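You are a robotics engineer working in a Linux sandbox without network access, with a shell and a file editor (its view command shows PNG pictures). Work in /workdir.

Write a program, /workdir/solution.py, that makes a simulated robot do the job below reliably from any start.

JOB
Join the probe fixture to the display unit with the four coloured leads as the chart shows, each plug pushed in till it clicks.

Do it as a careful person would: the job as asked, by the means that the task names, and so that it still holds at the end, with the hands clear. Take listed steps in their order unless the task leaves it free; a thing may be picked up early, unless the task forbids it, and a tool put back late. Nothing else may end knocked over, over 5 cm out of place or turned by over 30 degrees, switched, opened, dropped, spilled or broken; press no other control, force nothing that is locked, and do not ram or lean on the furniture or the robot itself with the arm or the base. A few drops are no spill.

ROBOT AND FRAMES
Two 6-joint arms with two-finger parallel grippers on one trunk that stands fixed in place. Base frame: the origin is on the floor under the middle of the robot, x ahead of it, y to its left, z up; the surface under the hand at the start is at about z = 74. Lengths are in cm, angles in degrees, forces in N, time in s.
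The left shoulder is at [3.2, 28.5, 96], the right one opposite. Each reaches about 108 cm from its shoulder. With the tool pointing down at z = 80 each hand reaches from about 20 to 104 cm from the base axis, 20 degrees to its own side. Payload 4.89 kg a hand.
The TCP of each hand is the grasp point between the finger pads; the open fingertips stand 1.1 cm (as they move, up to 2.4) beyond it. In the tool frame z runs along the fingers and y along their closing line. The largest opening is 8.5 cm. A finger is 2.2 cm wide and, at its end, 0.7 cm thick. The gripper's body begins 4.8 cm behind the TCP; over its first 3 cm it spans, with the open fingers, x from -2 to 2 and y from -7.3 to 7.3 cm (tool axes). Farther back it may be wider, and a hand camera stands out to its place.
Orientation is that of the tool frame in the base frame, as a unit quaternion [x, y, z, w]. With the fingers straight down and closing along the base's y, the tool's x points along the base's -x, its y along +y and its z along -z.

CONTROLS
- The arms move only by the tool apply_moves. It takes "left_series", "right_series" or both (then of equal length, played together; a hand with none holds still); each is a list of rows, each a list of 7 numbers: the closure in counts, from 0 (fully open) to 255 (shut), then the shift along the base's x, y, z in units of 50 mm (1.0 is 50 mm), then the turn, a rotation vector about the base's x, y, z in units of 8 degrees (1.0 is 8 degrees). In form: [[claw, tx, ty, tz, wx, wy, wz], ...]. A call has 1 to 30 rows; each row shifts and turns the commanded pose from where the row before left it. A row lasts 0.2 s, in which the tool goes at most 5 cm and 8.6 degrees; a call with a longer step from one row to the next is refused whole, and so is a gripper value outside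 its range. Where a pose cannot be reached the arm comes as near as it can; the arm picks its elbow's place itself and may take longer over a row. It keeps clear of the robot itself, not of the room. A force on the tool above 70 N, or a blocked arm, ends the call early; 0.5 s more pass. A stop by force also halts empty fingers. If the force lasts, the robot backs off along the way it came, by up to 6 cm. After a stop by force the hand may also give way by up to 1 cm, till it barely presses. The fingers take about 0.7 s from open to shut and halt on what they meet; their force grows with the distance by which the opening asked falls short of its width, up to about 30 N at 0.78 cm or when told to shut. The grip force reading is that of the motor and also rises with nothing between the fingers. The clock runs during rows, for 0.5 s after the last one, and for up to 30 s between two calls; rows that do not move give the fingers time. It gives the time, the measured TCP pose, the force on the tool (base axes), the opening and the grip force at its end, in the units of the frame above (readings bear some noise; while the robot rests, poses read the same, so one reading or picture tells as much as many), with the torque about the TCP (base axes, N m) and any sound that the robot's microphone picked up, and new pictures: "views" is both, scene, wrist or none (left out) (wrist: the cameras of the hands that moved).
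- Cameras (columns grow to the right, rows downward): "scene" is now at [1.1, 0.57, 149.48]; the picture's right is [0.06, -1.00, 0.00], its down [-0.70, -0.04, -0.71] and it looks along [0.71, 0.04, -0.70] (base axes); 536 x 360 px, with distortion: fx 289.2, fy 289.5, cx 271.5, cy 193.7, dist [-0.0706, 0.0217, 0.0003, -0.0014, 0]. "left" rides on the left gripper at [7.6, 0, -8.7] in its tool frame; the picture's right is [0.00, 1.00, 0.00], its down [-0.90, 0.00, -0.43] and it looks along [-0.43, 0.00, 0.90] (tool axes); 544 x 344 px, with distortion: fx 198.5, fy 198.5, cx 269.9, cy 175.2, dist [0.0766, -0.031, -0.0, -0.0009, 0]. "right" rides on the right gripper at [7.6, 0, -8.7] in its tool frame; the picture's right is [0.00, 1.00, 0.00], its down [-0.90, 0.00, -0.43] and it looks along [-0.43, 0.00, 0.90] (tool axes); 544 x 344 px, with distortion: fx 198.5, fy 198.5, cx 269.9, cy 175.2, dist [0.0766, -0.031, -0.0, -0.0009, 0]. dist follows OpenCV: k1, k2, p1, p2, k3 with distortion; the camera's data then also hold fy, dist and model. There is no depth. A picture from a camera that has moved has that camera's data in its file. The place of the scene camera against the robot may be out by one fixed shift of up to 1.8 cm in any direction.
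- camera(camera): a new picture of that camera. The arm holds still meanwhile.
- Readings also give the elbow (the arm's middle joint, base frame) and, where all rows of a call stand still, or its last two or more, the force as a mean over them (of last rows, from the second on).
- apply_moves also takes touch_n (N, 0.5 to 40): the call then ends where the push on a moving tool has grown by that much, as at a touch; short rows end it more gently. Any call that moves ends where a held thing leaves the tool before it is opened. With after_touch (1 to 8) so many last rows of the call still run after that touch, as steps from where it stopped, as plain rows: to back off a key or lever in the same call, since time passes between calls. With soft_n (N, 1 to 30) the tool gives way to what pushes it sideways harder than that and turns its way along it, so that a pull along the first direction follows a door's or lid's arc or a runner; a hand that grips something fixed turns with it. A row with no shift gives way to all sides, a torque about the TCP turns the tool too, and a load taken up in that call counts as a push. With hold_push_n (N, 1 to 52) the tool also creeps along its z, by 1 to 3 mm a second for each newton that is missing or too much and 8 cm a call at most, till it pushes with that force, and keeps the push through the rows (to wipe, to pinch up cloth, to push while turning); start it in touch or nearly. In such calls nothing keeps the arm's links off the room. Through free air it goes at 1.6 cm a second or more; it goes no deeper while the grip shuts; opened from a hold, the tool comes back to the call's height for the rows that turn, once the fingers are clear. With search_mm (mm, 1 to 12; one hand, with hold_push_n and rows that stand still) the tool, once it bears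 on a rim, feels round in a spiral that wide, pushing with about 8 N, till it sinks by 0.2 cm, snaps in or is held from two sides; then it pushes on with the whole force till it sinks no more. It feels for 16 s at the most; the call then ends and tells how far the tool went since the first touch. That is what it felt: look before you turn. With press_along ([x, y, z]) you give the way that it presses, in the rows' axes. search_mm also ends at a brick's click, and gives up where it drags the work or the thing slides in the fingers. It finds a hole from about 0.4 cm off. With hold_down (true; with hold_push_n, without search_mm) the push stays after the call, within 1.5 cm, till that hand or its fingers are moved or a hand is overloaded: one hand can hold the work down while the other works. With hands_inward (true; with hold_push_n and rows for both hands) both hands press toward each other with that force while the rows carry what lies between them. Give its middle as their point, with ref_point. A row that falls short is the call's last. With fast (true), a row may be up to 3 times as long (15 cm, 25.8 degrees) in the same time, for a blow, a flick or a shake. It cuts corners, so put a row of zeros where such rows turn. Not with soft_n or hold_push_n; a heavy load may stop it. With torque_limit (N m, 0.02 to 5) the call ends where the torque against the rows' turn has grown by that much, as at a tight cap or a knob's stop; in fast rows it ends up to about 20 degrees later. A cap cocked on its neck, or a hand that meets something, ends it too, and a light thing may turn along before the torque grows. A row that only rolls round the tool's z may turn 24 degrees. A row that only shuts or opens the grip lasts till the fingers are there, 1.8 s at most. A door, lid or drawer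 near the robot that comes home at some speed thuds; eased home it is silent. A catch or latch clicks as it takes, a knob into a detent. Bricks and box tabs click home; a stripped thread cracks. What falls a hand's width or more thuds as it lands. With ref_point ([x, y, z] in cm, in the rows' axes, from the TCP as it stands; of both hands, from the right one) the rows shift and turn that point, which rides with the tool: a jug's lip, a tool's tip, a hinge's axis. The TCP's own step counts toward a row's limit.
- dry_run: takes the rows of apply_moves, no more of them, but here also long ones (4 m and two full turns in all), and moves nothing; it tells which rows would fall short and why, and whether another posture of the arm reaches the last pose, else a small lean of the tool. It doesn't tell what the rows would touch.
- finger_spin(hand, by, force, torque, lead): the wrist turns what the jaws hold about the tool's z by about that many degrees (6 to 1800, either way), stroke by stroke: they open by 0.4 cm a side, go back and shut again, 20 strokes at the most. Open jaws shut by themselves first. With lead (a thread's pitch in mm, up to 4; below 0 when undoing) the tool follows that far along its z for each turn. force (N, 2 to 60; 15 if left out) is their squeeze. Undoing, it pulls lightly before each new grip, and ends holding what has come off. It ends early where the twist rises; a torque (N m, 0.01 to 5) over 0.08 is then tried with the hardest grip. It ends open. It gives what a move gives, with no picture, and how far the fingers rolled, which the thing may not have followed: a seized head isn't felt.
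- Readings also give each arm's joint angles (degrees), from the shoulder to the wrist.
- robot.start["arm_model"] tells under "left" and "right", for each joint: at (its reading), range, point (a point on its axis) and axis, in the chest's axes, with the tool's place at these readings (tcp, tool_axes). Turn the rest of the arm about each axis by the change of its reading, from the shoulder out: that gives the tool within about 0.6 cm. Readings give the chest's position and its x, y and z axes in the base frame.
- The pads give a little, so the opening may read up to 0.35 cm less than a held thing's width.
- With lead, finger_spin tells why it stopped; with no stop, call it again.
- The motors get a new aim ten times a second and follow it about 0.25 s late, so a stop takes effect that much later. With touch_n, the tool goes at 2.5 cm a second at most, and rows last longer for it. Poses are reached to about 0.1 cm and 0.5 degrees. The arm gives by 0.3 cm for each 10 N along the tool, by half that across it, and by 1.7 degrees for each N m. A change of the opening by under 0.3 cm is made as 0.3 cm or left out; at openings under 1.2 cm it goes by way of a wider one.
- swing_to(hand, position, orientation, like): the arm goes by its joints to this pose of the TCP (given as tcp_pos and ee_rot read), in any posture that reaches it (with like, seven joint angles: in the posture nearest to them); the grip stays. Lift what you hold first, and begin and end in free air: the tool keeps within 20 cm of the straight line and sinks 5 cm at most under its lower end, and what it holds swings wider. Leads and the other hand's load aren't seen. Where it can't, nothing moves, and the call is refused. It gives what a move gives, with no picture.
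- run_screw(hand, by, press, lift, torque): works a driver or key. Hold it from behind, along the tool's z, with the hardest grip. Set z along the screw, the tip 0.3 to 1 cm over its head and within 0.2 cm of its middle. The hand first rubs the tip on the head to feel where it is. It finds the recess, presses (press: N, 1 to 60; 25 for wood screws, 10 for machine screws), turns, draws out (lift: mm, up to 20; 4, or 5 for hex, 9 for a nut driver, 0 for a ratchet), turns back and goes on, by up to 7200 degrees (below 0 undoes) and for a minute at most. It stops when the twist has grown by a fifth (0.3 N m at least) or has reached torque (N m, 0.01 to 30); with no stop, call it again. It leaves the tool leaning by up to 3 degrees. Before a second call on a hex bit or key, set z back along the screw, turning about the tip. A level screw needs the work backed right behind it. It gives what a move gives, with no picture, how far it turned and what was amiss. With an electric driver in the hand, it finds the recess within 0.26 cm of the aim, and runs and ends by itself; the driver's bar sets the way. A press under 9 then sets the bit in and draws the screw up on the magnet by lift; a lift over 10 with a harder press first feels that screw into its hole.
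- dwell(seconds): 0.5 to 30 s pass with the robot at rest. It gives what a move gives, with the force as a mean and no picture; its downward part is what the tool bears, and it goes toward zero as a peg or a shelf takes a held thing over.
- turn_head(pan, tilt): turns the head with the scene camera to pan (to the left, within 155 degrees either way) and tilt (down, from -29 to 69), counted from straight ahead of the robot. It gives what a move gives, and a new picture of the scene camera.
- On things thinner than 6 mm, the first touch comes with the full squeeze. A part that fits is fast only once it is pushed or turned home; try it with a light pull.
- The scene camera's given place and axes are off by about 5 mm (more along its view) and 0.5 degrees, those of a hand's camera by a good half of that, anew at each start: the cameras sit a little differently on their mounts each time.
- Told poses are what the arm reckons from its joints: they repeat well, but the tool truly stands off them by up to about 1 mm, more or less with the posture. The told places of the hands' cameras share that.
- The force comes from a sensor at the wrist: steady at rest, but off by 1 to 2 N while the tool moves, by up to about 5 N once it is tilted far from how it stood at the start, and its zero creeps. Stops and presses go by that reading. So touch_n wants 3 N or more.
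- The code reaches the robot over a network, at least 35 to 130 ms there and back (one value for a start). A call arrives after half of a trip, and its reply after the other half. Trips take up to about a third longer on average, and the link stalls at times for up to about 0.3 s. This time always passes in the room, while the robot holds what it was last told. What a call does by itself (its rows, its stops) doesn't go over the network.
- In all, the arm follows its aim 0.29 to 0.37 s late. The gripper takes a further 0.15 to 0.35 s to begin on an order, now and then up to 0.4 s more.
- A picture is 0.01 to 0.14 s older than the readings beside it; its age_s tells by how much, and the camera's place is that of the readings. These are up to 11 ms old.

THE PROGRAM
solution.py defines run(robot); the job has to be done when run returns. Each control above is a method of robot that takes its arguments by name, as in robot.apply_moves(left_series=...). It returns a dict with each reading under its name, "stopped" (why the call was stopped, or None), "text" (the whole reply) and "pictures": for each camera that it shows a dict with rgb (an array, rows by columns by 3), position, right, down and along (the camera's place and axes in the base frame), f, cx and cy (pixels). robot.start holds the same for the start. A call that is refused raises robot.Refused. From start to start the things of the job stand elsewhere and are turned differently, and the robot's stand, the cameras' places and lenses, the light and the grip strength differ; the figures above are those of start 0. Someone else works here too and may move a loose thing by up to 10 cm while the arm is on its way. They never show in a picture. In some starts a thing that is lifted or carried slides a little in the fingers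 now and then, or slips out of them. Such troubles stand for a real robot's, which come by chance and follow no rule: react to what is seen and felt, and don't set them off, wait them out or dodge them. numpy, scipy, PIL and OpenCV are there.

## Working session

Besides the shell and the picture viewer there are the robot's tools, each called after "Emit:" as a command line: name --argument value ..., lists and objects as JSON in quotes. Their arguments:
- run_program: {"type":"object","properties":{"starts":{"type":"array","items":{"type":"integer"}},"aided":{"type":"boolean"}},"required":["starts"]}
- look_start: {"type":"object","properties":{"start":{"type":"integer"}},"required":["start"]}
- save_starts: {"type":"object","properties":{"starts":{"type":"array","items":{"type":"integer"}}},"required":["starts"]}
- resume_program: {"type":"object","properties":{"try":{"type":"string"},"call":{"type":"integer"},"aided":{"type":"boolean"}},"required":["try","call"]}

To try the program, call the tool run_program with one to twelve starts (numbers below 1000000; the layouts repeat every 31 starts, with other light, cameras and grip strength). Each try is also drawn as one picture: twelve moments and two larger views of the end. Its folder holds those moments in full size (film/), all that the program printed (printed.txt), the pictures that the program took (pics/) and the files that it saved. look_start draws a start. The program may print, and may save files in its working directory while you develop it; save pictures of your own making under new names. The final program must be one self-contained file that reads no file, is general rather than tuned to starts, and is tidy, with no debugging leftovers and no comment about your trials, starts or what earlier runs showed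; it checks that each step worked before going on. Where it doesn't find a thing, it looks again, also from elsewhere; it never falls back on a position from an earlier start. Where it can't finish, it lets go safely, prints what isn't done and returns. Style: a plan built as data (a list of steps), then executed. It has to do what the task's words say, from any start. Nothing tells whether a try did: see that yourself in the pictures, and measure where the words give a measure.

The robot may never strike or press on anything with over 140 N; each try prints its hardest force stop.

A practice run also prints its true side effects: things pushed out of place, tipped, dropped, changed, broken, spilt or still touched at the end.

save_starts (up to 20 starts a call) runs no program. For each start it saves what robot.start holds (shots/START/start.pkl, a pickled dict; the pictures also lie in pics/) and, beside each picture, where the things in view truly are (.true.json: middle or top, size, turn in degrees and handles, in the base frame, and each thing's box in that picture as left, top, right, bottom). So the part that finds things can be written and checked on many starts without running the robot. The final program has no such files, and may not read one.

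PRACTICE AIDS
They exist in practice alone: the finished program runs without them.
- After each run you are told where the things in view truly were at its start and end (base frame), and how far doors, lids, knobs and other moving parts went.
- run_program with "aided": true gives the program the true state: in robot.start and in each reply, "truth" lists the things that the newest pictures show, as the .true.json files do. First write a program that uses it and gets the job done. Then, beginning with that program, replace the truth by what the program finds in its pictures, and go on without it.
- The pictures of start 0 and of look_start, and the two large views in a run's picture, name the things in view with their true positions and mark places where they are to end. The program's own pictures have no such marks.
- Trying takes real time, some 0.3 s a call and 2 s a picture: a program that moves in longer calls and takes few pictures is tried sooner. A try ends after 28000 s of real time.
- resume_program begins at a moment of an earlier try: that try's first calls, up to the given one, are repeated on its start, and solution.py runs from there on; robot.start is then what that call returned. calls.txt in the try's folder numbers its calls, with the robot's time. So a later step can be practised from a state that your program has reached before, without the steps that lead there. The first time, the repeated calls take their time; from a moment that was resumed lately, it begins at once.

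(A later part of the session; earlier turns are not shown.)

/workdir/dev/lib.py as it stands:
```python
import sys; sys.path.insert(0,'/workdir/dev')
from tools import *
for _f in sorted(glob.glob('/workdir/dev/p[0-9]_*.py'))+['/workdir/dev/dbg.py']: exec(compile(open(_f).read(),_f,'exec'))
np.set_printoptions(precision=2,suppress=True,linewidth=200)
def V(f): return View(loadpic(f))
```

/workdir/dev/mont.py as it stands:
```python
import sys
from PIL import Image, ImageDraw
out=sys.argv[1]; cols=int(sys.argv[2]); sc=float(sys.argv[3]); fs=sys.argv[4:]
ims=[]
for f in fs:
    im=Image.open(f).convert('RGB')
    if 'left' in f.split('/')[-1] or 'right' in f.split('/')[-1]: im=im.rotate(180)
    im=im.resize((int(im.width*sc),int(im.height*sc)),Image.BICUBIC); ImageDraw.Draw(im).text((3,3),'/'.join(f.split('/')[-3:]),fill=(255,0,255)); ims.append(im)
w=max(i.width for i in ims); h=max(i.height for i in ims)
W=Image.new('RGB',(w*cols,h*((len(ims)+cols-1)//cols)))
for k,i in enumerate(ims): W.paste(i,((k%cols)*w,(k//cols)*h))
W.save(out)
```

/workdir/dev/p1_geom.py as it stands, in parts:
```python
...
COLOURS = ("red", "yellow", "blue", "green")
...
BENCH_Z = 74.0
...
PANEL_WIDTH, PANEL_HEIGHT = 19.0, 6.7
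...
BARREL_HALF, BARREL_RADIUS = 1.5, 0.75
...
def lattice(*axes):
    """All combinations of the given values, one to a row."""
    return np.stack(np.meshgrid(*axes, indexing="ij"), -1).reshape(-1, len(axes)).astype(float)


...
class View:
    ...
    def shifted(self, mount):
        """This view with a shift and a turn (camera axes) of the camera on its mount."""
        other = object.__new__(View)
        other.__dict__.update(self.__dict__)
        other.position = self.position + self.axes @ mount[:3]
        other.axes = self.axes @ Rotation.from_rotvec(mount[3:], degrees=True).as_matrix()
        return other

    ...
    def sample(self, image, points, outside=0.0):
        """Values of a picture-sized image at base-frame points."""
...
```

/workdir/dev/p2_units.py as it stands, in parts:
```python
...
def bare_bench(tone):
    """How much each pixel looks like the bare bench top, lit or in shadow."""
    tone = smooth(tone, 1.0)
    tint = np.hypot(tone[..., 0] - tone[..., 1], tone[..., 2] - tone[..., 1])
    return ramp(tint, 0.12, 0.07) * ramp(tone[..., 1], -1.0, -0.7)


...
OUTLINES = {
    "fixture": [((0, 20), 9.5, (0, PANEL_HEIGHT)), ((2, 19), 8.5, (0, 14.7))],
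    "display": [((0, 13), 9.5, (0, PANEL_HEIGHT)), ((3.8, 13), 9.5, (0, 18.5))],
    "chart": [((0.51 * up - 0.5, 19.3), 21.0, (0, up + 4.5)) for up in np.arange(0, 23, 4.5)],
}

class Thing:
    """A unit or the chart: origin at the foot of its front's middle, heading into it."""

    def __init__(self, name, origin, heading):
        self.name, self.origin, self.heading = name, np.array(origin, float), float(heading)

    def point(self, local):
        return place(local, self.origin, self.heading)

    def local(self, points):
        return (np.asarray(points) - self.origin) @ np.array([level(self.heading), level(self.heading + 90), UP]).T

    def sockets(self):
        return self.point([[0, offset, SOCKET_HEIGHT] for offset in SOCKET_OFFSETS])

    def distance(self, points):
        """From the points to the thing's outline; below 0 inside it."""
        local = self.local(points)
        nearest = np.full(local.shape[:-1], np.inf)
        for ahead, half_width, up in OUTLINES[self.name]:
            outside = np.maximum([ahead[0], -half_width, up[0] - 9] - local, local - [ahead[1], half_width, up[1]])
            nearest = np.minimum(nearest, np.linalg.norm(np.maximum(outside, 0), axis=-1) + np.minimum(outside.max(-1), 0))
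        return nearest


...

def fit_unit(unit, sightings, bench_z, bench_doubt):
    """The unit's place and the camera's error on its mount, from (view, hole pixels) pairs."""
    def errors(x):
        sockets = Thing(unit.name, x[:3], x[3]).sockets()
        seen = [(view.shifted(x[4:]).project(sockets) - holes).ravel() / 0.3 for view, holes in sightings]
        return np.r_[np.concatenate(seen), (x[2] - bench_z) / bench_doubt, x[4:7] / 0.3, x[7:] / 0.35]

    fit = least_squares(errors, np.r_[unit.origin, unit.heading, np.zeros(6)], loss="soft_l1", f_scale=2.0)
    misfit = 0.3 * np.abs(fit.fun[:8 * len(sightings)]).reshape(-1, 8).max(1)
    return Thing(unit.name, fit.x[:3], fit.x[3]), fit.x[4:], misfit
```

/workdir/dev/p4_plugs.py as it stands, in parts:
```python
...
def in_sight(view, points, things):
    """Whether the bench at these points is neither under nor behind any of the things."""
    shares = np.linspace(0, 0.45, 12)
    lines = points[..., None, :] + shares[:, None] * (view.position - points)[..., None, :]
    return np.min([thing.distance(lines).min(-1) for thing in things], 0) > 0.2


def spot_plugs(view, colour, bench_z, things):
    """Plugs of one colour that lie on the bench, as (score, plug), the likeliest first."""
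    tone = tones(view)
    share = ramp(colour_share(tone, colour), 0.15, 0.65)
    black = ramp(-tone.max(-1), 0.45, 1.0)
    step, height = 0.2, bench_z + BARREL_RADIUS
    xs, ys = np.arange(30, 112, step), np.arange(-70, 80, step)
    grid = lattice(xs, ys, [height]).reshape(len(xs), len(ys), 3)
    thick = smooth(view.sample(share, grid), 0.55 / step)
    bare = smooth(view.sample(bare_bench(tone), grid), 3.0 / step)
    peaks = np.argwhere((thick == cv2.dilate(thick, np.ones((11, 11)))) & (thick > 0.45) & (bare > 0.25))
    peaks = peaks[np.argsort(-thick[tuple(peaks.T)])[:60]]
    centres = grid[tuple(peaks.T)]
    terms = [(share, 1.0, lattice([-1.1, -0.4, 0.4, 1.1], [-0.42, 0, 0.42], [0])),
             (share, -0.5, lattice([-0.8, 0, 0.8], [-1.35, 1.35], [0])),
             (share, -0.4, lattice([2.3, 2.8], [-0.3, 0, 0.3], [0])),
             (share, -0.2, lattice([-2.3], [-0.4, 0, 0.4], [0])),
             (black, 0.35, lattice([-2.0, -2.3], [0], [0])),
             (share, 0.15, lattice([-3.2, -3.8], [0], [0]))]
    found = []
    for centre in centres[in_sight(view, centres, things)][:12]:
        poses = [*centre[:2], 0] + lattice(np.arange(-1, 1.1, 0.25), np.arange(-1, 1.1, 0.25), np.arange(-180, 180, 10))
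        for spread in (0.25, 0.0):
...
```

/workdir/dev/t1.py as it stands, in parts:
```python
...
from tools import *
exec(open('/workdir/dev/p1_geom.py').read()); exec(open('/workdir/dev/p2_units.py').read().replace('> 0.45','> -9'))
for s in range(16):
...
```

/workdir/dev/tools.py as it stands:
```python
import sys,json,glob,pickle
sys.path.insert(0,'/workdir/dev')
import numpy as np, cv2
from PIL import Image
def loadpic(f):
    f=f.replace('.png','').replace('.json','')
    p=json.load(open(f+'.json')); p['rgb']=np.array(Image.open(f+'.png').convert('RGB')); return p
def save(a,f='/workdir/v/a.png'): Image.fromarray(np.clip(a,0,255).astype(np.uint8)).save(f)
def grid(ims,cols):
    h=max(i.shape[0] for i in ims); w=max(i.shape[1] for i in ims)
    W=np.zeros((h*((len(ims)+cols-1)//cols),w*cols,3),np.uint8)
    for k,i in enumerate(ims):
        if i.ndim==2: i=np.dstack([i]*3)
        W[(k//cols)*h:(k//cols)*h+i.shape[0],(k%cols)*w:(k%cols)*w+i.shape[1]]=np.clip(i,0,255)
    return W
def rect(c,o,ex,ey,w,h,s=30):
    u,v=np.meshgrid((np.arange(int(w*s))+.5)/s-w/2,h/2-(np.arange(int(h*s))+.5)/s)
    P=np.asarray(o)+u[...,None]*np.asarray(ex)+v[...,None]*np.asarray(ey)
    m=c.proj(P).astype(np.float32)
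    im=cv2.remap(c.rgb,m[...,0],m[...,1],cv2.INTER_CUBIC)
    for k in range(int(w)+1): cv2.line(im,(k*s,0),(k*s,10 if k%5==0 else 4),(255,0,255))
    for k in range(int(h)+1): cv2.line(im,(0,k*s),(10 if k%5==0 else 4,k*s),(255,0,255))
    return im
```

View /workdir/v/a.png

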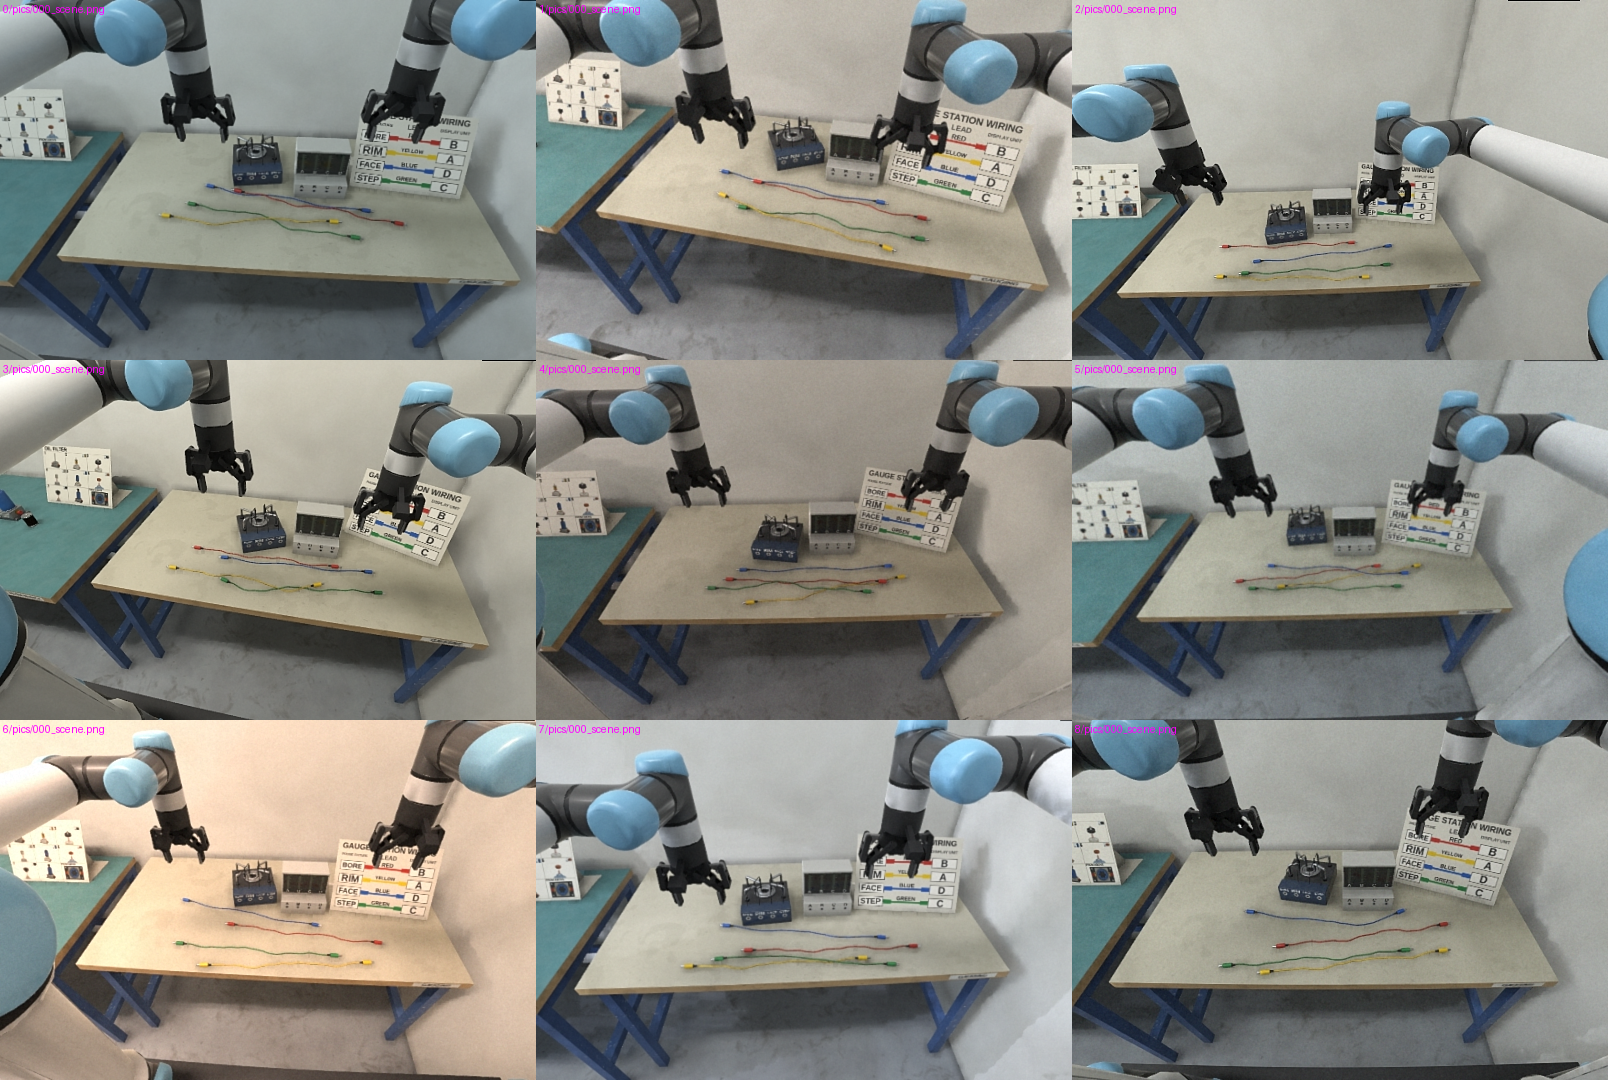

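```bash
cd /workdir; python dev/mont.py v/a.png 3 1.0 $(for i in 9 10 11 12 13 14 15; do ls shots/$i/pics/*scene.png; done); cat shots/1/pics/000_scene.true.json | head -c 2500; echo; cat runs/009_start1/log.txt | tail -30; cat runs/009_start3/log.txt | tail -22
```

```text
{"time_s": 0.0, "things": [{"name": "red lead", "centre": [77.6, 7.0, 74.3], "corners": [[80.5, 33.8, 74.7], [80.5, 33.8, 74.7], [74.7, -19.9, 74.7], [74.7, -19.9, 74.7]], "top_z": 74.7, "box": [228, 183, 378, 217]}, {"name": "red plug", "centre": [80.8, 36.3, 74.7], "size": [1.5, 1.5, 5.5], "yaw": -6.0, "tilt": 90, "foot_top_z": [74.0, 75.5], "box": [215, 179, 228, 185]}, {"name": "red plug", "centre": [74.5, -22.4, 74.7], "size": [1.5, 1.5, 5.5], "yaw": -6.0, "tilt": 90, "foot_top_z": [74.0, 75.5], "box": [378, 215, 395, 221]}, {"name": "yellow lead", "centre": [65.1, 17.7, 74.6], "corners": [[70.9, 43.8, 74.7], [70.9, 43.8, 74.7], [60.6, -8.9, 74.7], [60.6, -8.9, 74.7]], "top_z": 75.4, "box": [193, 196, 343, 245]}, {"name": "yellow plug", "centre": [71.6, 46.3, 74.7], "size": [1.5, 1.5, 5.5], "yaw": 164.0, "tilt": 90, "foot_top_z": [73.7, 75.7], "box": [180, 192, 193, 198]}, {"name": "yellow plug", "centre": [59.9, -11.4, 74.7], "size": [1.5, 1.5, 5.5], "yaw": -15.0, "tilt": 90, "foot_top_z": [73.7, 75.7], "box": [343, 244, 361, 252]}, {"name": "blue lead", "centre": [81.2, 20.9, 74.3], "corners": [[83.6, 47.7, 74.7], [83.6, 47.7, 74.7], [79.4, -6.1, 74.7], [79.4, -6.1, 74.7]], "top_z": 74.7, "box": [196, 173, 336, 201]}, {"name": "blue plug", "centre": [83.8, 50.3, 74.7], "size": [1.5, 1.5, 5.5], "yaw": 175.0, "tilt": 90, "foot_top_z": [73.7, 75.7], "box": [183, 169, 196, 175]}, {"name": "blue plug", "centre": [79.2, -8.6, 74.7], "size": [1.5, 1.5, 5.5], "yaw": -4.0, "tilt": 90, "foot_top_z": [73.7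, 75.7], "box": [336, 199, 353, 205]}, {"name": "green lead", "centre": [67.3, 8.1, 74.3], "corners": [[67.3, 34.8, 74.7], [67.3, 34.8, 74.7], [65.5, -18.7, 74.7], [65.5, -18.7, 74.7]], "top_z": 74.7, "box": [214, 207, 375, 239]}, {"name": "green plug", "centre": [67.4, 37.3, 74.7], "size": [1.5, 1.5, 5.5], "yaw": -2.0, "tilt": 90, "foot_top_z": [73.7, 75.7], "box": [199, 205, 215, 210]}, {"name": "green plug", "centre": [65.5, -21.2, 74.7], "size": [1.5, 1.5, 5.5], "yaw": 179.0, "tilt": 90, "foot_top_z": [73.7, 75.7], "box": [375, 235, 393, 242]}]}
   2.7 c1 p2 locate fixture [93.38 22.88 25.6 ] 0.75
   2.7 c1 p2 locate display [86.8   2.48 -3.  ] 0.98
   2.7 c1 p2 locate chart [ 85.98 -29.37 -10.6 ] 0.79
   8.2 c2 p4 look fixture 0 25 29 True
   8.2 c2 p4   unit [93.4  22.34 73.83] 26.19 [ 0.    0.13 -0.11 -0.09 -0.01 -0.02] [0.06]
  10.5 c3 p6 look fixture 0 42 21 True
  10.5 c3 p6   unit [93.11 22.36 73.97] 26.40 [ 0.01  0.01 -0.37 -0.2   0.23 -0.13] [0.11 0.1 ]
  12.6 c4 p8 look fixture -30 22 22 True
  12.6 c4 p8   unit [93.01 22.5  73.97] 26.52 [ 0.18  0.03 -0.41 -0.15  0.25 -0.18] [0.09 0.08 0.07]
  14.1 c5 p10 look fixture -15 30 26 True
  14.1 c5 p10   unit [93.   22.51 73.94] 26.58 [ 0.14 -0.03 -0.41 -0.22  0.37 -0.2 ] [0.15 0.1  0.16 0.28]
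  15.8 c6 p12 look fixture 0 10 26 True
  15.8 c6 p12   unit [93.   22.44 74.04] 26.45 [ 0.09  0.09 -0.48 -0.14  0.34 -0.16] [0.13 0.13 0.21 0.29 0.11]
  22.5 c8 p15 look display 0 25 29 True
  22.5 c8 p15   unit [86.58  2.47 73.99] 0.16 [-0.    0.   -0.   -0.   -0.   -0.01] [0.03]
  24.4 c9 p17 look display 30 22 22 True
  24.4 c9 p17   unit [87.03  2.41 73.99] 0.08 [-0.02  0.23  0.24 -0.13 -0.04  0.07] [0.2 0.1]
  26.4 c10 p19 look display 0 42 21 True
  26.4 c10 p19   unit [87.13  2.39 74.12] 0.15 [-0.27  0.3   0.3  -0.31  0.38  0.07] [0.14 0.21 0.32]
  28.5 c11 p21 look display -30 22 22 True
  28.5 c11 p21   unit [87.03  2.38 74.03] 0.24 [-0.17  0.19  0.25 -0.27  0.22 -0.01] [0.16 0.38 0.57 0.33]
  30.6 c12 p22    | right hand out of reach, approached as far as the arm can: row 6 (row 6: joint 3 at its end (1 is at the shoulder); short by 0.3 cm and 2.0 degrees)
  32.5 c14 p24    | right hand out of reach, approached as far as the arm can: row 1 (row 1: joint 3 at its end (1 is at the shoulder); short by 0.4 cm and 2.0 degrees)
  36.2 c15 p27 TRUE fixture [93.09 22.46 74.  ] 27.00 err [-0.09  0.03  0.04] -0.55
  36.2 c15 p27 TRUE display [87.   2.5 74. ] 0.00 err [ 0.03 -0.12  0.03] 0.24
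  36.2 c15 p27 TRUE chart [ 86.3  -29.82  74.  ] -10.00 err [-0.39  0.39  0.  ] -0.60
  36.2 c15 p28 labels (1, 0, 3, 2) [0.06 0.94 0.92 0.93] 0.11
  36.2 c15 p28 labels (1, 0, 3, 2) [0.12 0.95 0.9  0.94] 0.32
  36.2 c15 p28 labels (1, 0, 3, 2) [0.02 0.97 0.99 0.98] 0.30
  36.2 c15 p28 labels (1, 0, 3, 2) [0.   0.93 0.96 0.95] 0.30
  36.2 c15 p28 labels (1, 0, 3, 2) [-0.06  0.94  0.88  0.91] 0.30
  37.9 c16 p30 locate chart [ 94.2  -35.25 -21.8 ] 0.81
  37.9 c16 p30 labels (0, 1, 2, 3) [0.63 0.87 0.76 0.81] 1.14
  40.2 c17 p32 locate chart [ 94.3  -35.25 -25.4 ] 0.79
  40.2 c17 p32 labels (0, 1, 2, 3) [0.26 0.84 0.75 0.72] 0.81
  40.2 c17 p32 labels (0, 1, 2, 3) [0.35 0.95 0.9  0.86] 1.05
  40.2 c17 p32 labels (0, 1, 2, 3) [0.25 0.92 0.75 0.63] 0.67
  40.2 c17 p32 labels (0, 1, 2, 3) [0.35 0.95 0.86 0.83] 0.96
  40.2 c17 p32 labels (0, 1, 2, 3) [0.2  0.82 0.64 0.58] 0.59
  40.2 c17 p32 labels (1, 0, 3, 2) [-0.02  0.94  0.95  0.99] 0.19
  40.2 c17 p32 labels (1, 0, 3, 2) [-0.07  0.94  0.91  0.91] 0.02
  40.2 c17 p32 labels (1, 0, 3, 2) [-0.08  0.96  0.89  0.91] 0.16
  40.2 c17 p32 labels (1, 0, 3, 2) [-0.09  0.96  0.98  0.97] 0.09
  40.2 c17 p32 labels (3, 0, 1, 2) [0.1  0.94 0.61 0.94] 0.00
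  40.2 c17 p32 labels (1, 0, 3, 2) [-0.32  0.92  0.9   0.9 ] 0.07
  42.9 c18 p35 TRUE fixture [81.79 18.89 74.  ] 23.00 err [-0.02 -0.   -0.13] 0.24
  42.9 c18 p35 TRUE display [82.  -2.5 74. ] 0.00 err [ 0.04 -0.1   0.14] 0.02
  42.9 c18 p35 TRUE chart [ 93.15 -34.89  74.  ] -22.00 err [1.2  0.09 0.  ] -3.40
```

View /workdir/v/a.png

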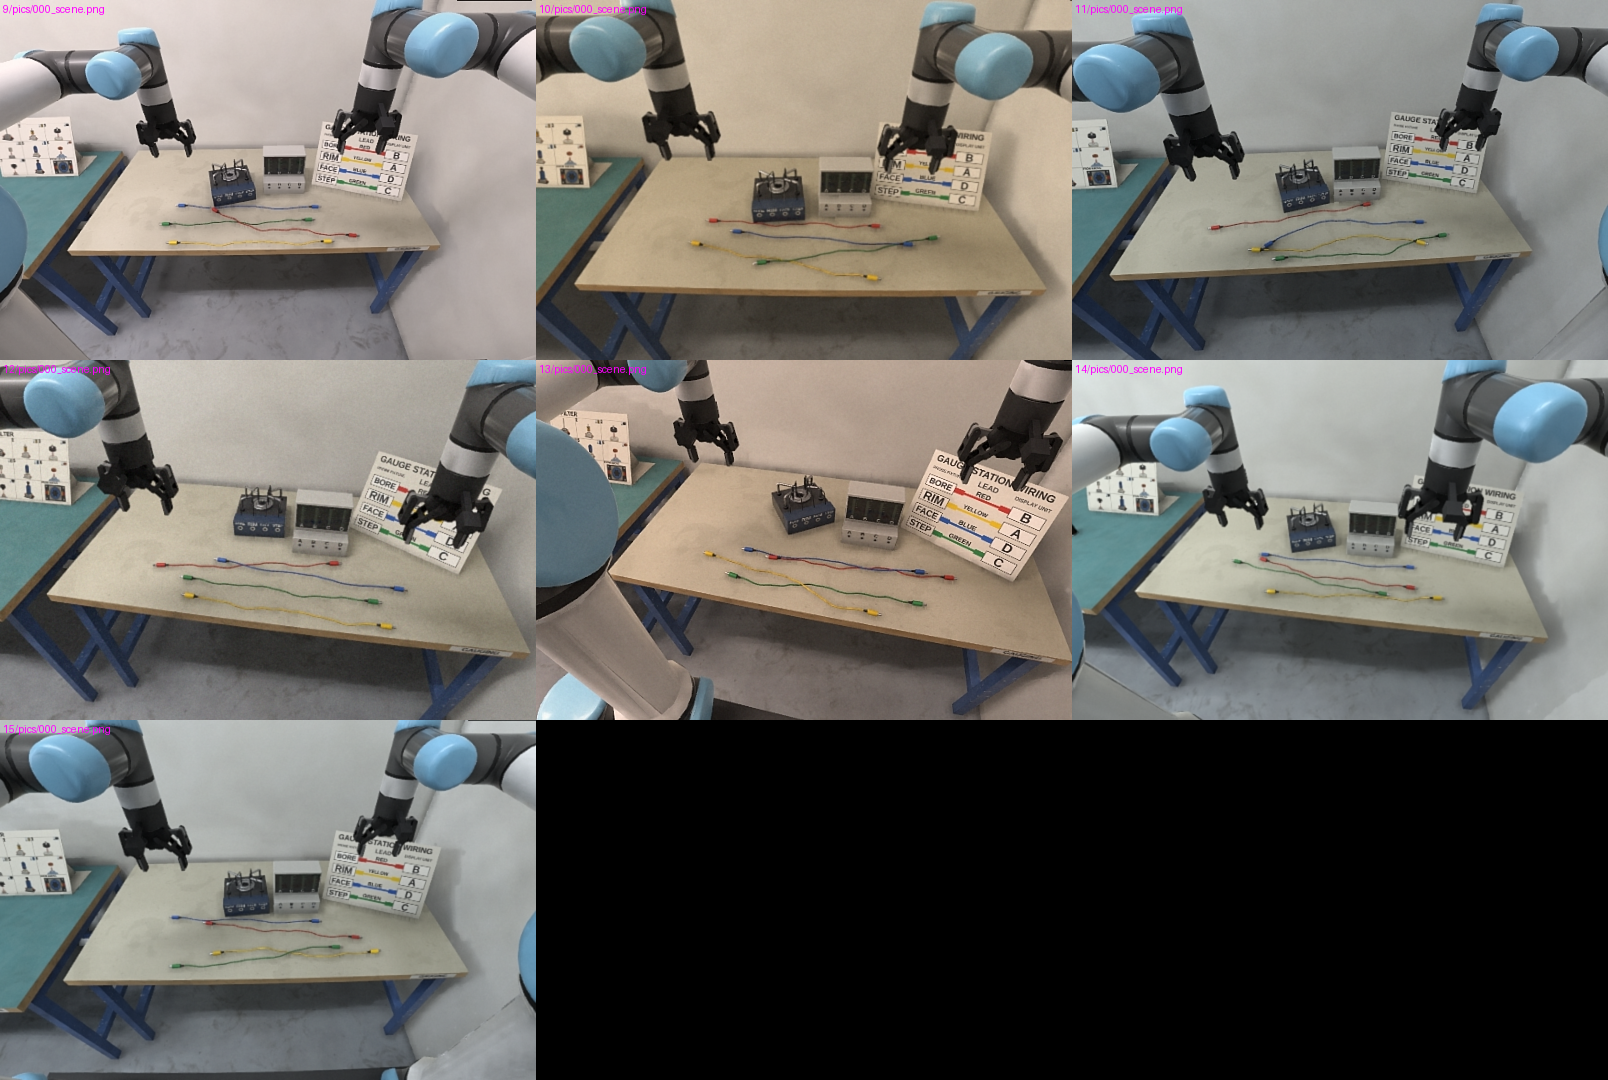

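```bash
cd /workdir; ls runs/009_start3/pics/*.png | tr '\n' ' '; python dev/mont.py v/a.png 3 1.0 runs/009_start3/pics/002_scene.png $(ls runs/009_start3/pics/03*.png) runs/009_start1/pics/031_left.png runs/009_start1/pics/032_right.png
```

```text
runs/009_start3/pics/000_left.png runs/009_start3/pics/000_right.png runs/009_start3/pics/000_scene.png runs/009_start3/pics/002_scene.png runs/009_start3/pics/004_left.png runs/009_start3/pics/007_left.png runs/009_start3/pics/009_left.png runs/009_start3/pics/012_left.png runs/009_start3/pics/014_left.png runs/009_start3/pics/018_right.png runs/009_start3/pics/020_right.png runs/009_start3/pics/022_right.png runs/009_start3/pics/025_right.png runs/009_start3/pics/027_right.png runs/009_start3/pics/029_right.png runs/009_start3/pics/033_right.png runs/009_start3/pics/035_right.png runs/009_start3/pics/038_right.png runs/009_start3/pics/040_left.png runs/009_start3/pics/041_right.png 
```

View /workdir/v/a.png

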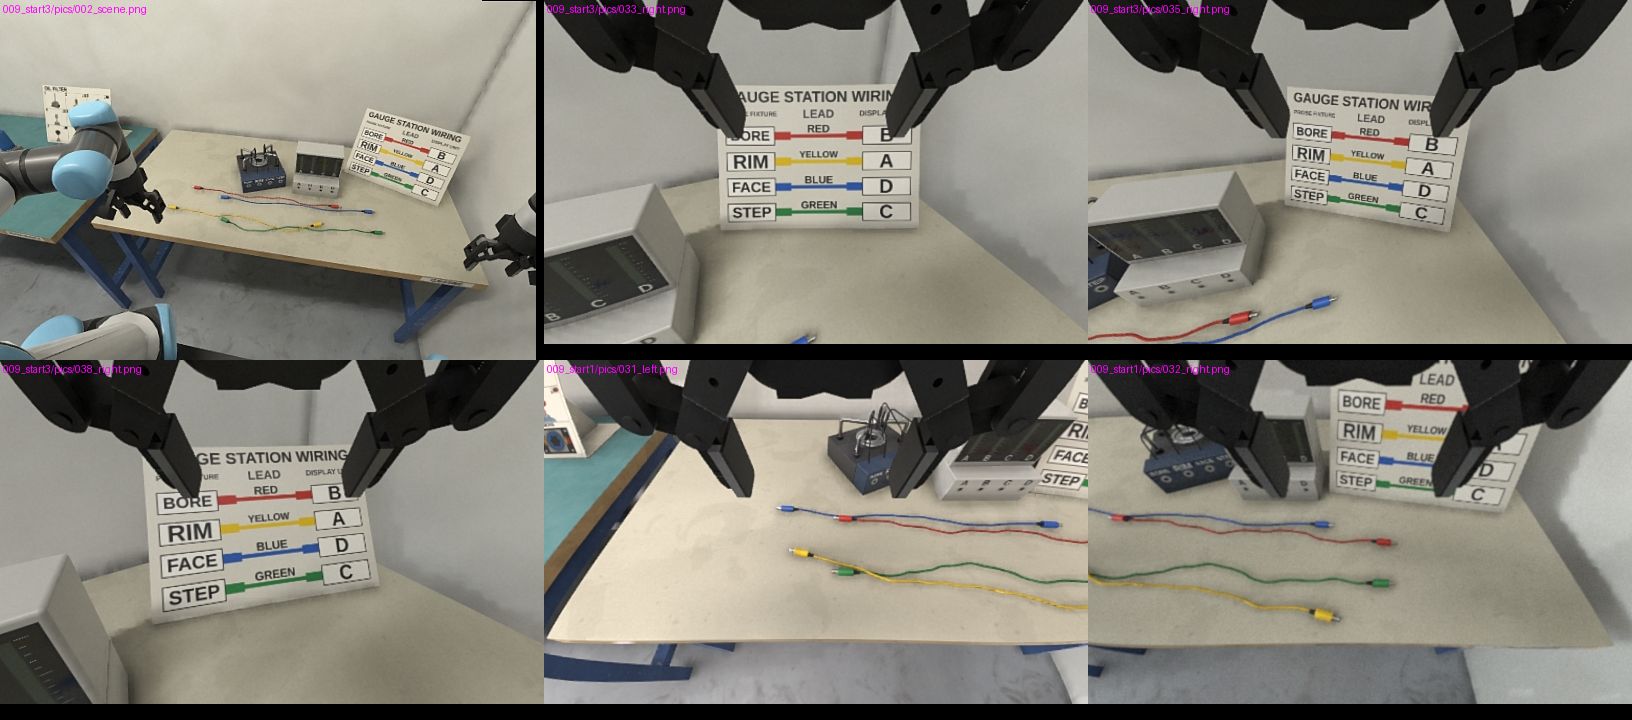

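```bash
cd /workdir; cat dev/ex5.py | head -70; tail -40 runs/008_start0/printed.txt | cut -c1-220; ls runs/005_start0/pics/*.png | tr '\n' ' '
```

```text
def run(robot):
    h=Hands(robot); _T[0]=lambda:h.reading['t']
    home=Pose(np.array([92.8,12.4,78.0])-10*level(8)+2.3*level(98),8).moved(-1.7,-0.05)
    c,hd=np.array([64.5,41.6,74.75]),86
    for k in range(4):
        g=Pose(c,hd).moved(-0.2)
        h.grip('left',2.8); h.move('left',g.moved(up=6)); h.move('left',g,stride=1.5); h.grip('left',0); note('grip',h.opening('left'),h.reading['left_gripper_force'])
        try:
            h.move('left',g.moved(up=8),home.moved(-6,0,4),home.moved(-2.0),stride=2.5); break
        except Trouble as e:
            note(e); h.move('left',g.moved(up=15))
            t=max([t for t in robot.camera(camera='left')['truth'] if t['name']=='yellow plug'],key=lambda t:t['centre'][1]); c=np.array(t['centre']); c[2]=74.75; hd=(t['yaw']+90)%180
    for dl,du,dh,dp in [(0,0,0,0),(.3,0,0,0),(-.3,0,0,0),(0,.3,0,0),(0,-.3,0,0),(.42,0,0,0),(-.42,0,0,0),(0,.42,0,0),(0,-.42,0,0),(.55,0,0,0),(0,-.55,0,0),(0,.55,0,0),(0,0,8,0),(0,0,0,8),(0,0,0,-8),(0,0,15,0),(0,0,0,15),(0,0,0,0)]:
        p=home.moved(0,dl,du); tip=p.moved(2.95).point
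        q=p._replace(heading=p.heading+dh,lean=LEAN+dp)
        q=q._replace(point=tip-2.95*Plug('',0,q.heading,dp).axes[:,0])
        f=level(8)
        h.move('left',q._replace(point=q.point-1.8*f),stride=1)
        st=h.play({'left':[q._replace(point=q.point-0.3*f)]},stride=0.15,rest=3)
        d=place([0,0,0],[0,0,0],0)+np.array([f,level(98),UP])@(h.pose('left').point-q.point)
        F=np.array([f,level(98),UP])@h.force('left')
        note((dl,du,dh,dp),'at',d,'F',F,h.opening('left'),st,[l for l in h.reading['text'].split('\n') if 'heard' in l])
        h.play({'left':[q._replace(point=q.point-1.8*f)]},stride=0.3)
    v=h.look('left')
    h.move('left',home.moved(-1.6),stride=1)
    st=h.play({'left':[home.moved(1.3)]},stride=0.15,touch_n=28); note(st,h.pose('left'),home,h.force('left'),h.reading['text'][-400:])
    for k in range(8):
        h.play({'left':[h.aim['left'].moved(-0.15)]},stride=0.15,rest=3); note('back',(h.pose('left').point-home.point)@level(8),h.force('left')@level(8),[l for l in h.reading['text'].split('\n') if 'heard' in l])
    print(open('log.txt').read()[-3500:])
8.2 grip 1.39 29.80
17.3 (0, 0, 0, 0) at [-0.46 -0.06  0.11] F [-8.03 -0.39  2.8 ] 1.39 None []
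23.6 (0.3, 0, 0, 0) at [-1.17  0.03  0.  ] F [-30.23   4.75   4.7 ] 1.39 None []
29.9 (-0.3, 0, 0, 0) at [-0.42  0.2   0.07] F [-10.25   4.67   3.2 ] 1.39 None []
36.3 (0, 0.3, 0, 0) at [-1.17  0.08 -0.03] F [-29.81   4.19   4.6 ] 1.39 None []
43.5 (0, -0.3, 0, 0) at [-1.18 -0.07  0.04] F [-24.45   3.54   4.  ] 1.39 None []
49.8 (0.42, 0, 0, 0) at [-1.16 -0.02  0.01] F [-27.57   4.28   4.8 ] 1.39 None []
56.1 (-0.42, 0, 0, 0) at [-1.16 -0.02  0.04] F [-27.02   4.61   4.7 ] 1.39 None []
62.4 (0, 0.42, 0, 0) at [-1.16  0.03  0.  ] F [-30.23   4.75   5.2 ] 1.39 None []
68.8 (0, -0.42, 0, 0) at [-1.15  0.06  0.07] F [-30.74   4.72   4.6 ] 1.39 None []
75.1 (0.55, 0, 0, 0) at [-1.17  0.14  0.02] F [-33.93   5.78   5.5 ] 1.39 None []
82.3 (0, -0.55, 0, 0) at [-1.14  0.05  0.08] F [-27.23   4.53   4.3 ] 1.39 None []
88.8 (0, 0.55, 0, 0) at [-1.15  0.02  0.04] F [-26.84   3.77   5.  ] 1.39 None []
95.3 (0, 0, 8, 0) at [-0.6   0.03 -0.01] F [-13.06   1.94   2.6 ] 1.39 None []
101.9 (0, 0, 0, 8) at [-0.7  -0.01  0.08] F [-18.4   -0.14   2.5 ] 1.39 None []
108.6 (0, 0, 0, -8) at [-0.55 -0.01 -0.05] F [-14.35  -1.52   1.5 ] 1.39 None []
116.2 (0, 0, 15, 0) at [-0.88 -0.    0.03] F [-18.1    4.87   3.  ] 1.39 None []
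123.1 (0, 0, 0, 15) at [-0.86 -0.03  0.09] F [-20.44   2.57   2.2 ] 1.39 None []
129.9 (0, 0, 0, 0) at [-0.43 -0.05  0.01] F [-7.45 -0.57  0.3 ] 1.39 None []
137.4 stopped in row 20 (left hand): the force on the tool changed by as much as was asked; the commanded pose now lies on the row's line, as far along as the tool got Pose([81.04 12.98 78.05] h7.9 l19.0 r0.1) Pose([80.9
left joints allow a turn about the tool's z of: [190.0, -150.0]
chest position: [0.01, 0.0, 96.0]
chest axes: [[1.0, 0.0, 0.0], [0.0, 1.0, 0.0001], [0.0, -0.0001, 1.0]]
head pan, tilt: [3.4, 44.4]
heard: snap
stopped in row 20 (left hand): the force on the tool changed by as much as was asked; the commanded pose now lies on the row's line, as far along as the tool got
138.9 back 0.14 2.83 []
140.4 back 0.13 5.64 []
141.9 back 0.12 8.58 []
143.4 back -0.08 9.39 []
144.9 back -0.17 9.60 []
146.4 back -0.62 2.69 []
147.9 back -0.83 -0.33 ['heard: pop']
149.4 back -0.94 -0.18 []

runs/005_start0/pics/000_left.png runs/005_start0/pics/000_right.png runs/005_start0/pics/000_scene.png runs/005_start0/pics/002_left.png runs/005_start0/pics/003_left.png runs/005_start0/pics/006_left.png runs/005_start0/pics/009_left.png runs/005_start0/pics/010_left.png runs/005_start0/pics/026_left.png runs/005_start0/pics/029_left.png runs/005_start0/pics/030_left.png runs/005_start0/pics/030_scene.png runs/005_start0/pics/033_right.png runs/005_start0/pics/035_right.png runs/005_start0/pics/037_right.png runs/005_start0/pics/040_right.png runs/005_start0/pics/041_right.png runs/005_start0/pics/057_right.png runs/005_start0/pics/059_right.png runs/005_start0/pics/061_right.png runs/005_start0/pics/061_scene.png 
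```

```bash
cd /workdir; python dev/mont.py v/a.png 3 1.0 $(for n in 002_left 003_left 006_left 009_left 010_left 029_left 035_right 040_right 041_right 059_right 061_right 061_scene; do echo runs/005_start0/pics/$n.png; done); cat dev/ex3.py | head -60
```

```text
LEAN=20
def hv(a): return np.array([np.cos(np.radians(a)),np.sin(np.radians(a)),0])
def extra(b):
    for l in b.last['text'].split('\n'):
        if not l.startswith(('left_','right_','chest','head','t:','right joints','left joints')): print('   |',l[:400])
def truth(r,word):
    for t in r.get('truth',[]):
        if any(w in t['name'] for w in word): print('   T',t['name'],t['centre'],t.get('yaw'),t.get('tilt'))
def one(b,h,c,head,sock,yaw,off=(0,0),mode='step'):
    R=tool_R(head,LEAN); hold=np.array([0,0,2.14])
    p=np.array([c[0],c[1],74.75])-0.2*hv(head)-R@hold
    b.jaw(h,165)
    b.go(h,p+[0,0,6],R,views='wrist')
    b.go(h,p,R,step=1.5,views='wrist')
    b.jaw(h,255)
    b.go(h,p+[0,0,8],R,step=2,views='wrist')
    R=tool_R(yaw,LEAN); f=hv(yaw)
    home=np.array(sock)-1.7*f-R@hold+off[0]*hv(yaw+90)+[0,0,off[1]]
    b.go(h,home-6*f+[0,0,4],R,step=3)
    b.go(h,home-4*f,R,step=1.5,views='wrist')
    b.go(h,home-1.6*f,R,step=1,views='wrist')
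    print('home',home)
    for k in range(12):
        rows=[[255,*(f*0.2/5),0,0,0]]+[[255,0,0,0,0,0,0]]*3
        b.last=b.r.apply_moves(**{h+'_series':rows})
        p1,_=b.pose(h); F=np.array(b.last[h+'_wrist_force'])
        print(k,'depth',round((p1-home)@f,2),'side',round((p1-home)@hv(yaw+90),2),round(p1[2]-home[2],2),'F',round(F@f,1),round(F@hv(yaw+90),1),F[2],b.last[h+'_torque'],b.last[h+'_opening']); extra(b)
        if F@f<-32: break
    r=b.r.camera(camera=h); truth(r,['yellow plug','unit','fixture'])
    b.jaw(h,170)
    p1,_=b.pose(h)
    r=b.go(h,p1+[0,0,6]-2*f,R,step=2,views='wrist'); truth(r,['yellow plug','unit','fixture'])
    b.go(h,p1+[0,0,15]-15*f,R,views='both')
def run(robot):
    b=Bot(robot)
    one(b,'left',(64.5,41.6),86,np.array([92.8,12.4,77.8])-10*hv(8)+2.3*hv(98),8)
    b.go('left',[55,35,95],tool_R(0,0))
    one(b,'right',(65.6,-17),-92,np.array([77,-12.5+6.9,77.8]),0)
    print(list(b.last.keys()))
```

View /workdir/v/a.png

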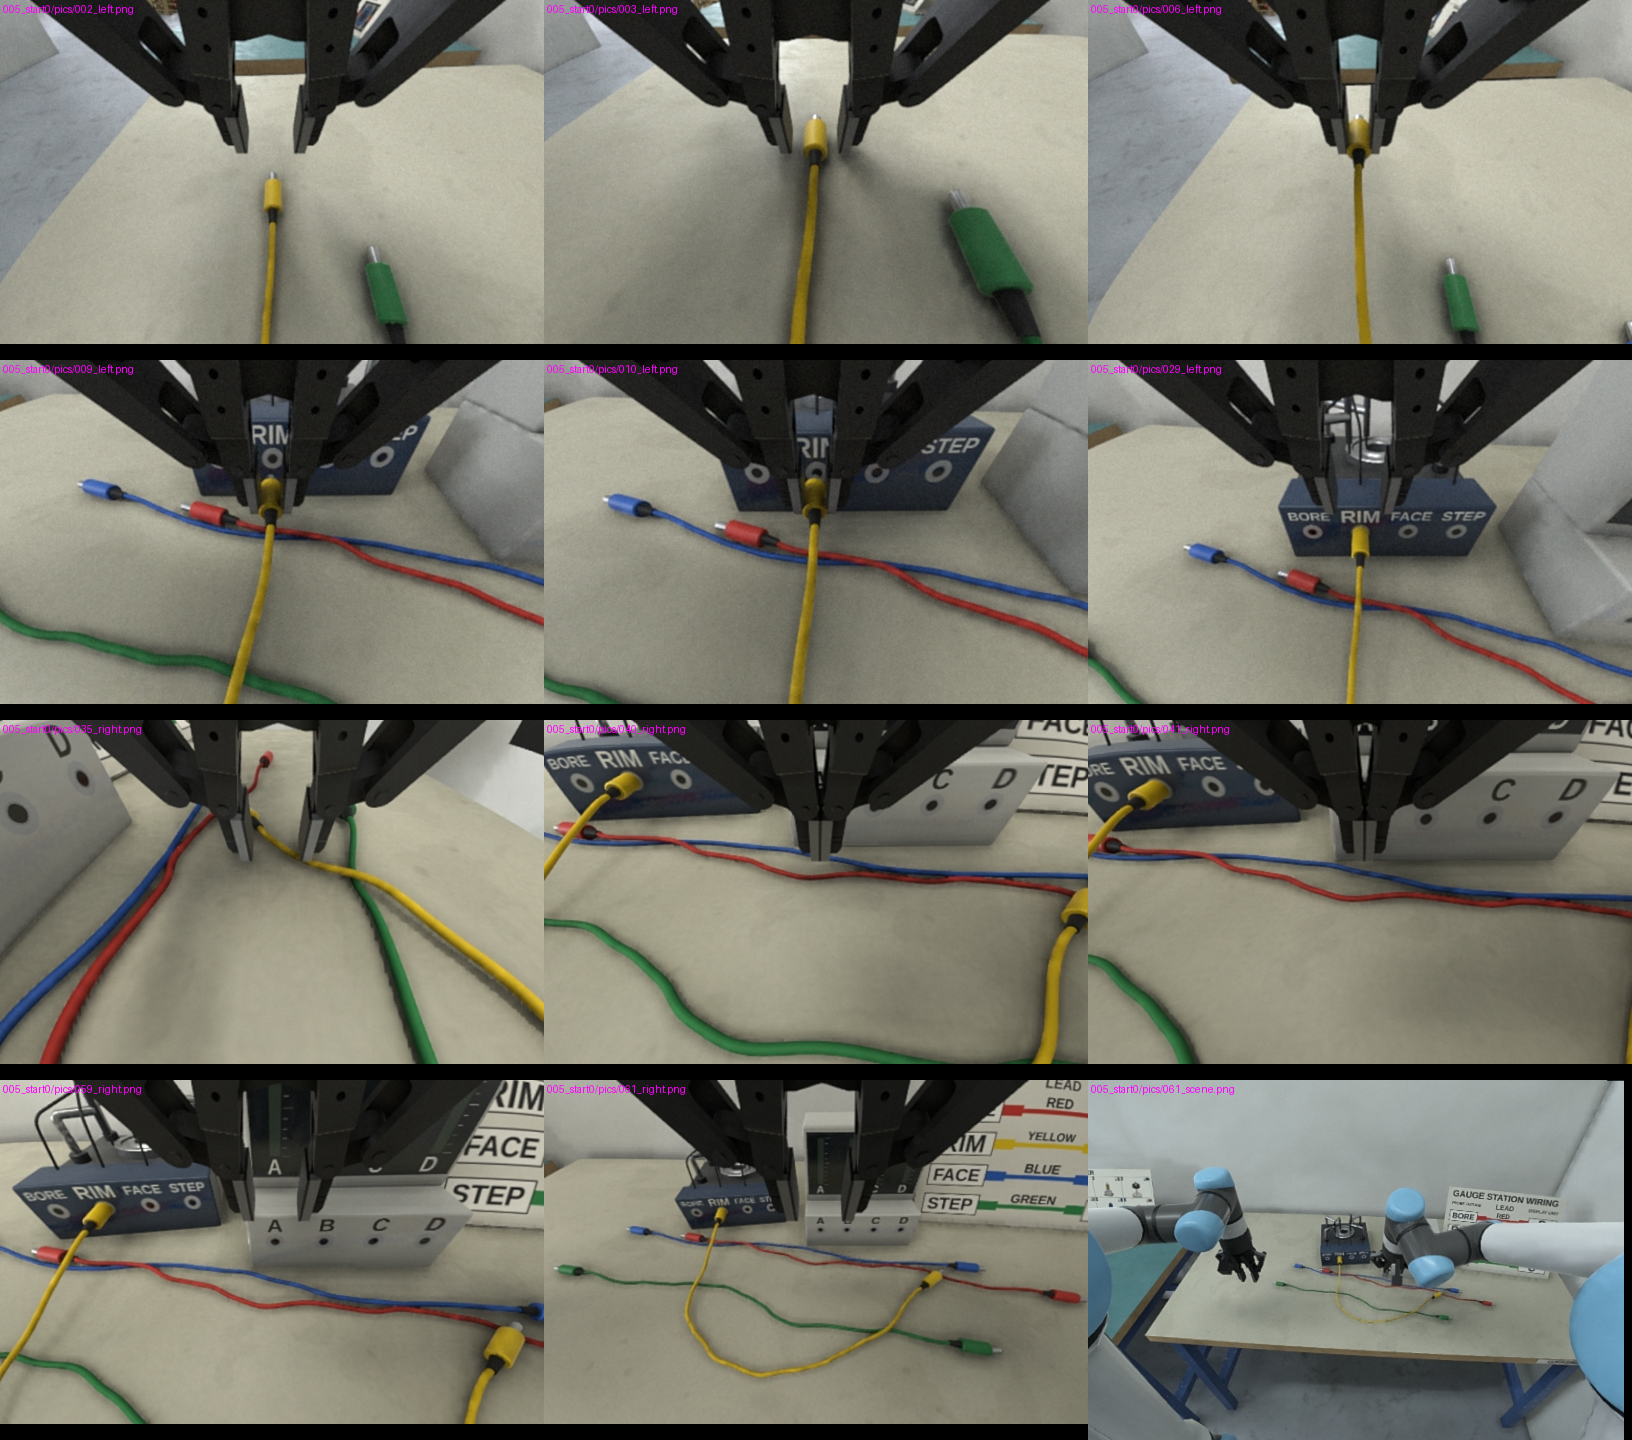

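```bash
cd /workdir; python - <<'E'
import re
def sub(f,a,b,n=1):
    s=open(f).read(); assert a in s,(f,a); open(f,'w').write(s.replace(a,b,n))
sub('dev/p2_units.py','''    "fixture": [((0, 20), 9.5, (0, PANEL_HEIGHT)), ((2, 19), 8.5, (0, 14.7))],
    "display": [((0, 13), 9.5, (0, PANEL_HEIGHT)), ((3.8, 13), 9.5, (0, 18.5))],
    "chart": [((0.51 * up - 0.5, 19.3), 21.0, (0, up + 4.5)) for up in np.arange(0, 23, 4.5)],
''','''    "fixture": [((0, 20), 9.5, (-9, PANEL_HEIGHT)), ((2, 19), 8.5, (-9, 14.7))],
    "display": [((0, 13), 9.5, (-9, PANEL_HEIGHT)), ((3.8, 13), 9.5, (-9, 18.5))],
    "chart": [((0.51 * up - 0.5, 19.3), 21.0, (-9, up + 4.5)) for up in np.arange(0, 23, 4.5)],
    "seated plug": [((-4.5, 0), BARREL_RADIUS, (-BARREL_RADIUS, BARREL_RADIUS))],
''')
sub('dev/p2_units.py','up[0] - 9]','up[0]]')
sub('dev/p2_units.py','"""A unit or the chart: origin at the foot of its front\'s middle, heading into it."""','"""A unit, the chart or a seated plug: origin at the foot of its front\'s middle, heading into it."""')
sub('dev/p2_units.py','def fit_unit(unit, sightings, bench_z, bench_doubt):','def fit_unit(unit, sightings):')
sub('dev/p2_units.py','(x[2] - bench_z) / bench_doubt','(x[2] - BENCH_Z) / 0.06')
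sub('dev/p4_plugs.py','np.linspace(0, 0.45, 12)','np.linspace(0, 0.6, 40)')
sub('dev/p4_plugs.py','def spot_plugs(view, colour, bench_z, things):','def spot_plugs(view, colour, things):')
sub('dev/p4_plugs.py','0.2, bench_z + BARREL_RADIUS','0.2, BENCH_Z + BARREL_RADIUS')
sub('dev/p4_plugs.py','''    centres = grid[tuple(peaks.T)]
''','''    centres = grid[tuple(peaks.T)]
    centres = centres[bench_margin(view, tone, centres) > 0.5]
''')
sub('dev/p4_plugs.py','''def spot_plugs(''','''def bench_margin(view, tone, points):
    """How far inside the outline of the bench top in view the points lie."""
    xs, ys, step = np.arange(30, 112, 0.5), np.arange(-70, 80, 0.5), 0.5
    top = view.sample(bare_bench(tone), lattice(xs, ys, [BENCH_Z])).reshape(len(xs), len(ys)) > 0.5
    top = cv2.morphologyEx(top.astype(np.uint8), cv2.MORPH_OPEN, np.ones((5, 5)))
    count, parts, stats, _ = cv2.connectedComponentsWithStats(cv2.dilate(top, np.ones((7, 7))))
    if count < 2:
        return np.full(len(points), -np.inf)
    hull = cv2.convexHull(np.argwhere(top * (parts == 1 + np.argmax(stats[1:, cv2.CC_STAT_AREA]))).astype(np.int32))
    cells = (points[:, :2] - [xs[0], ys[0]]) / step
    return step * np.array([cv2.pointPolygonTest(hull, cell.tolist(), True) for cell in cells])


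def spot_plugs(''')
E
cat > dev/t4.py <<'E'
from lib import *
import time
for run in sorted(glob.glob('/workdir/runs/009_*')):
    st=pickle.load(open(run+'/state.pkl','rb')); n=run.split('start')[1]
    things=[Thing(k,*v) for k,v in st['things'].items()]
    tr=json.load(open(f'/workdir/shots/{n}/pics/000_scene.true.json'))['things']
    fs=sorted(glob.glob(run+'/pics/*.png'))[-2:]
    for f in fs:
        h='left' if 'left' in f else 'right'
        v=V(f).shifted(st['mount'][h]); out=[]
        t=time.time()
        for c in COLOURS:
            T=np.array([t['centre'] for t in tr if t['name']==c+' plug'])
            out.append(c[0]+' '+' '.join('%.2f/%.1f'%(s,np.linalg.norm(T-p.centre,axis=1).min()) for s,p in spot_plugs(v,c,things) if s>0.6))
        print(n,h,' | '.join(out),'%.1fs'%(time.time()-t))
E
cd dev; python t4.py; grep -h "dry" -r ../runs/*/printed.txt | head -5; python - <<'E'
import json
print(sorted({t['centre'][2] for n in range(16) for t in json.load(open(f'/workdir/shots/{n}/pics/000_scene.true.json'))['things'] if 'plug' in t['name']}))
E
```

```text
1 left r 1.44/0.1 | y 1.44/0.2 0.77/15.1 | b 1.44/0.2 1.42/0.2 | g 1.39/0.1 0.5s
1 right r 1.44/0.1 1.43/0.6 | y 1.46/0.3 | b 1.32/0.1 | g 1.46/0.1 0.5s
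11 left r 1.44/0.4 1.40/0.4 | y 1.45/0.3 | b 1.46/0.3 | g 1.49/0.2 0.5s
11 right r 1.30/0.1 | y 1.44/0.1 | b 1.41/0.1 0.92/0.3 | g 1.46/0.0 0.5s
13 left r 1.49/0.1 | y 1.43/0.1 1.08/0.2 | b 1.47/0.1 0.78/0.4 | g 1.49/0.1 0.6s
13 right r 1.44/0.3 1.40/0.3 | y 1.46/0.1 | b 1.38/0.1 0.81/0.2 | g 1.44/0.2 0.5s
3 left r 1.42/0.2 1.34/0.2 | y 1.40/0.2 1.39/0.1 | b 1.40/0.2 | g 1.45/0.2 0.5s
3 right r 1.46/0.2 | y 1.46/0.2 0.68/5.3 | b 1.45/0.3 1.42/0.3 0.65/28.6 | g 1.48/0.2 0.5s
[74.7, 74.8, 75.2]
```

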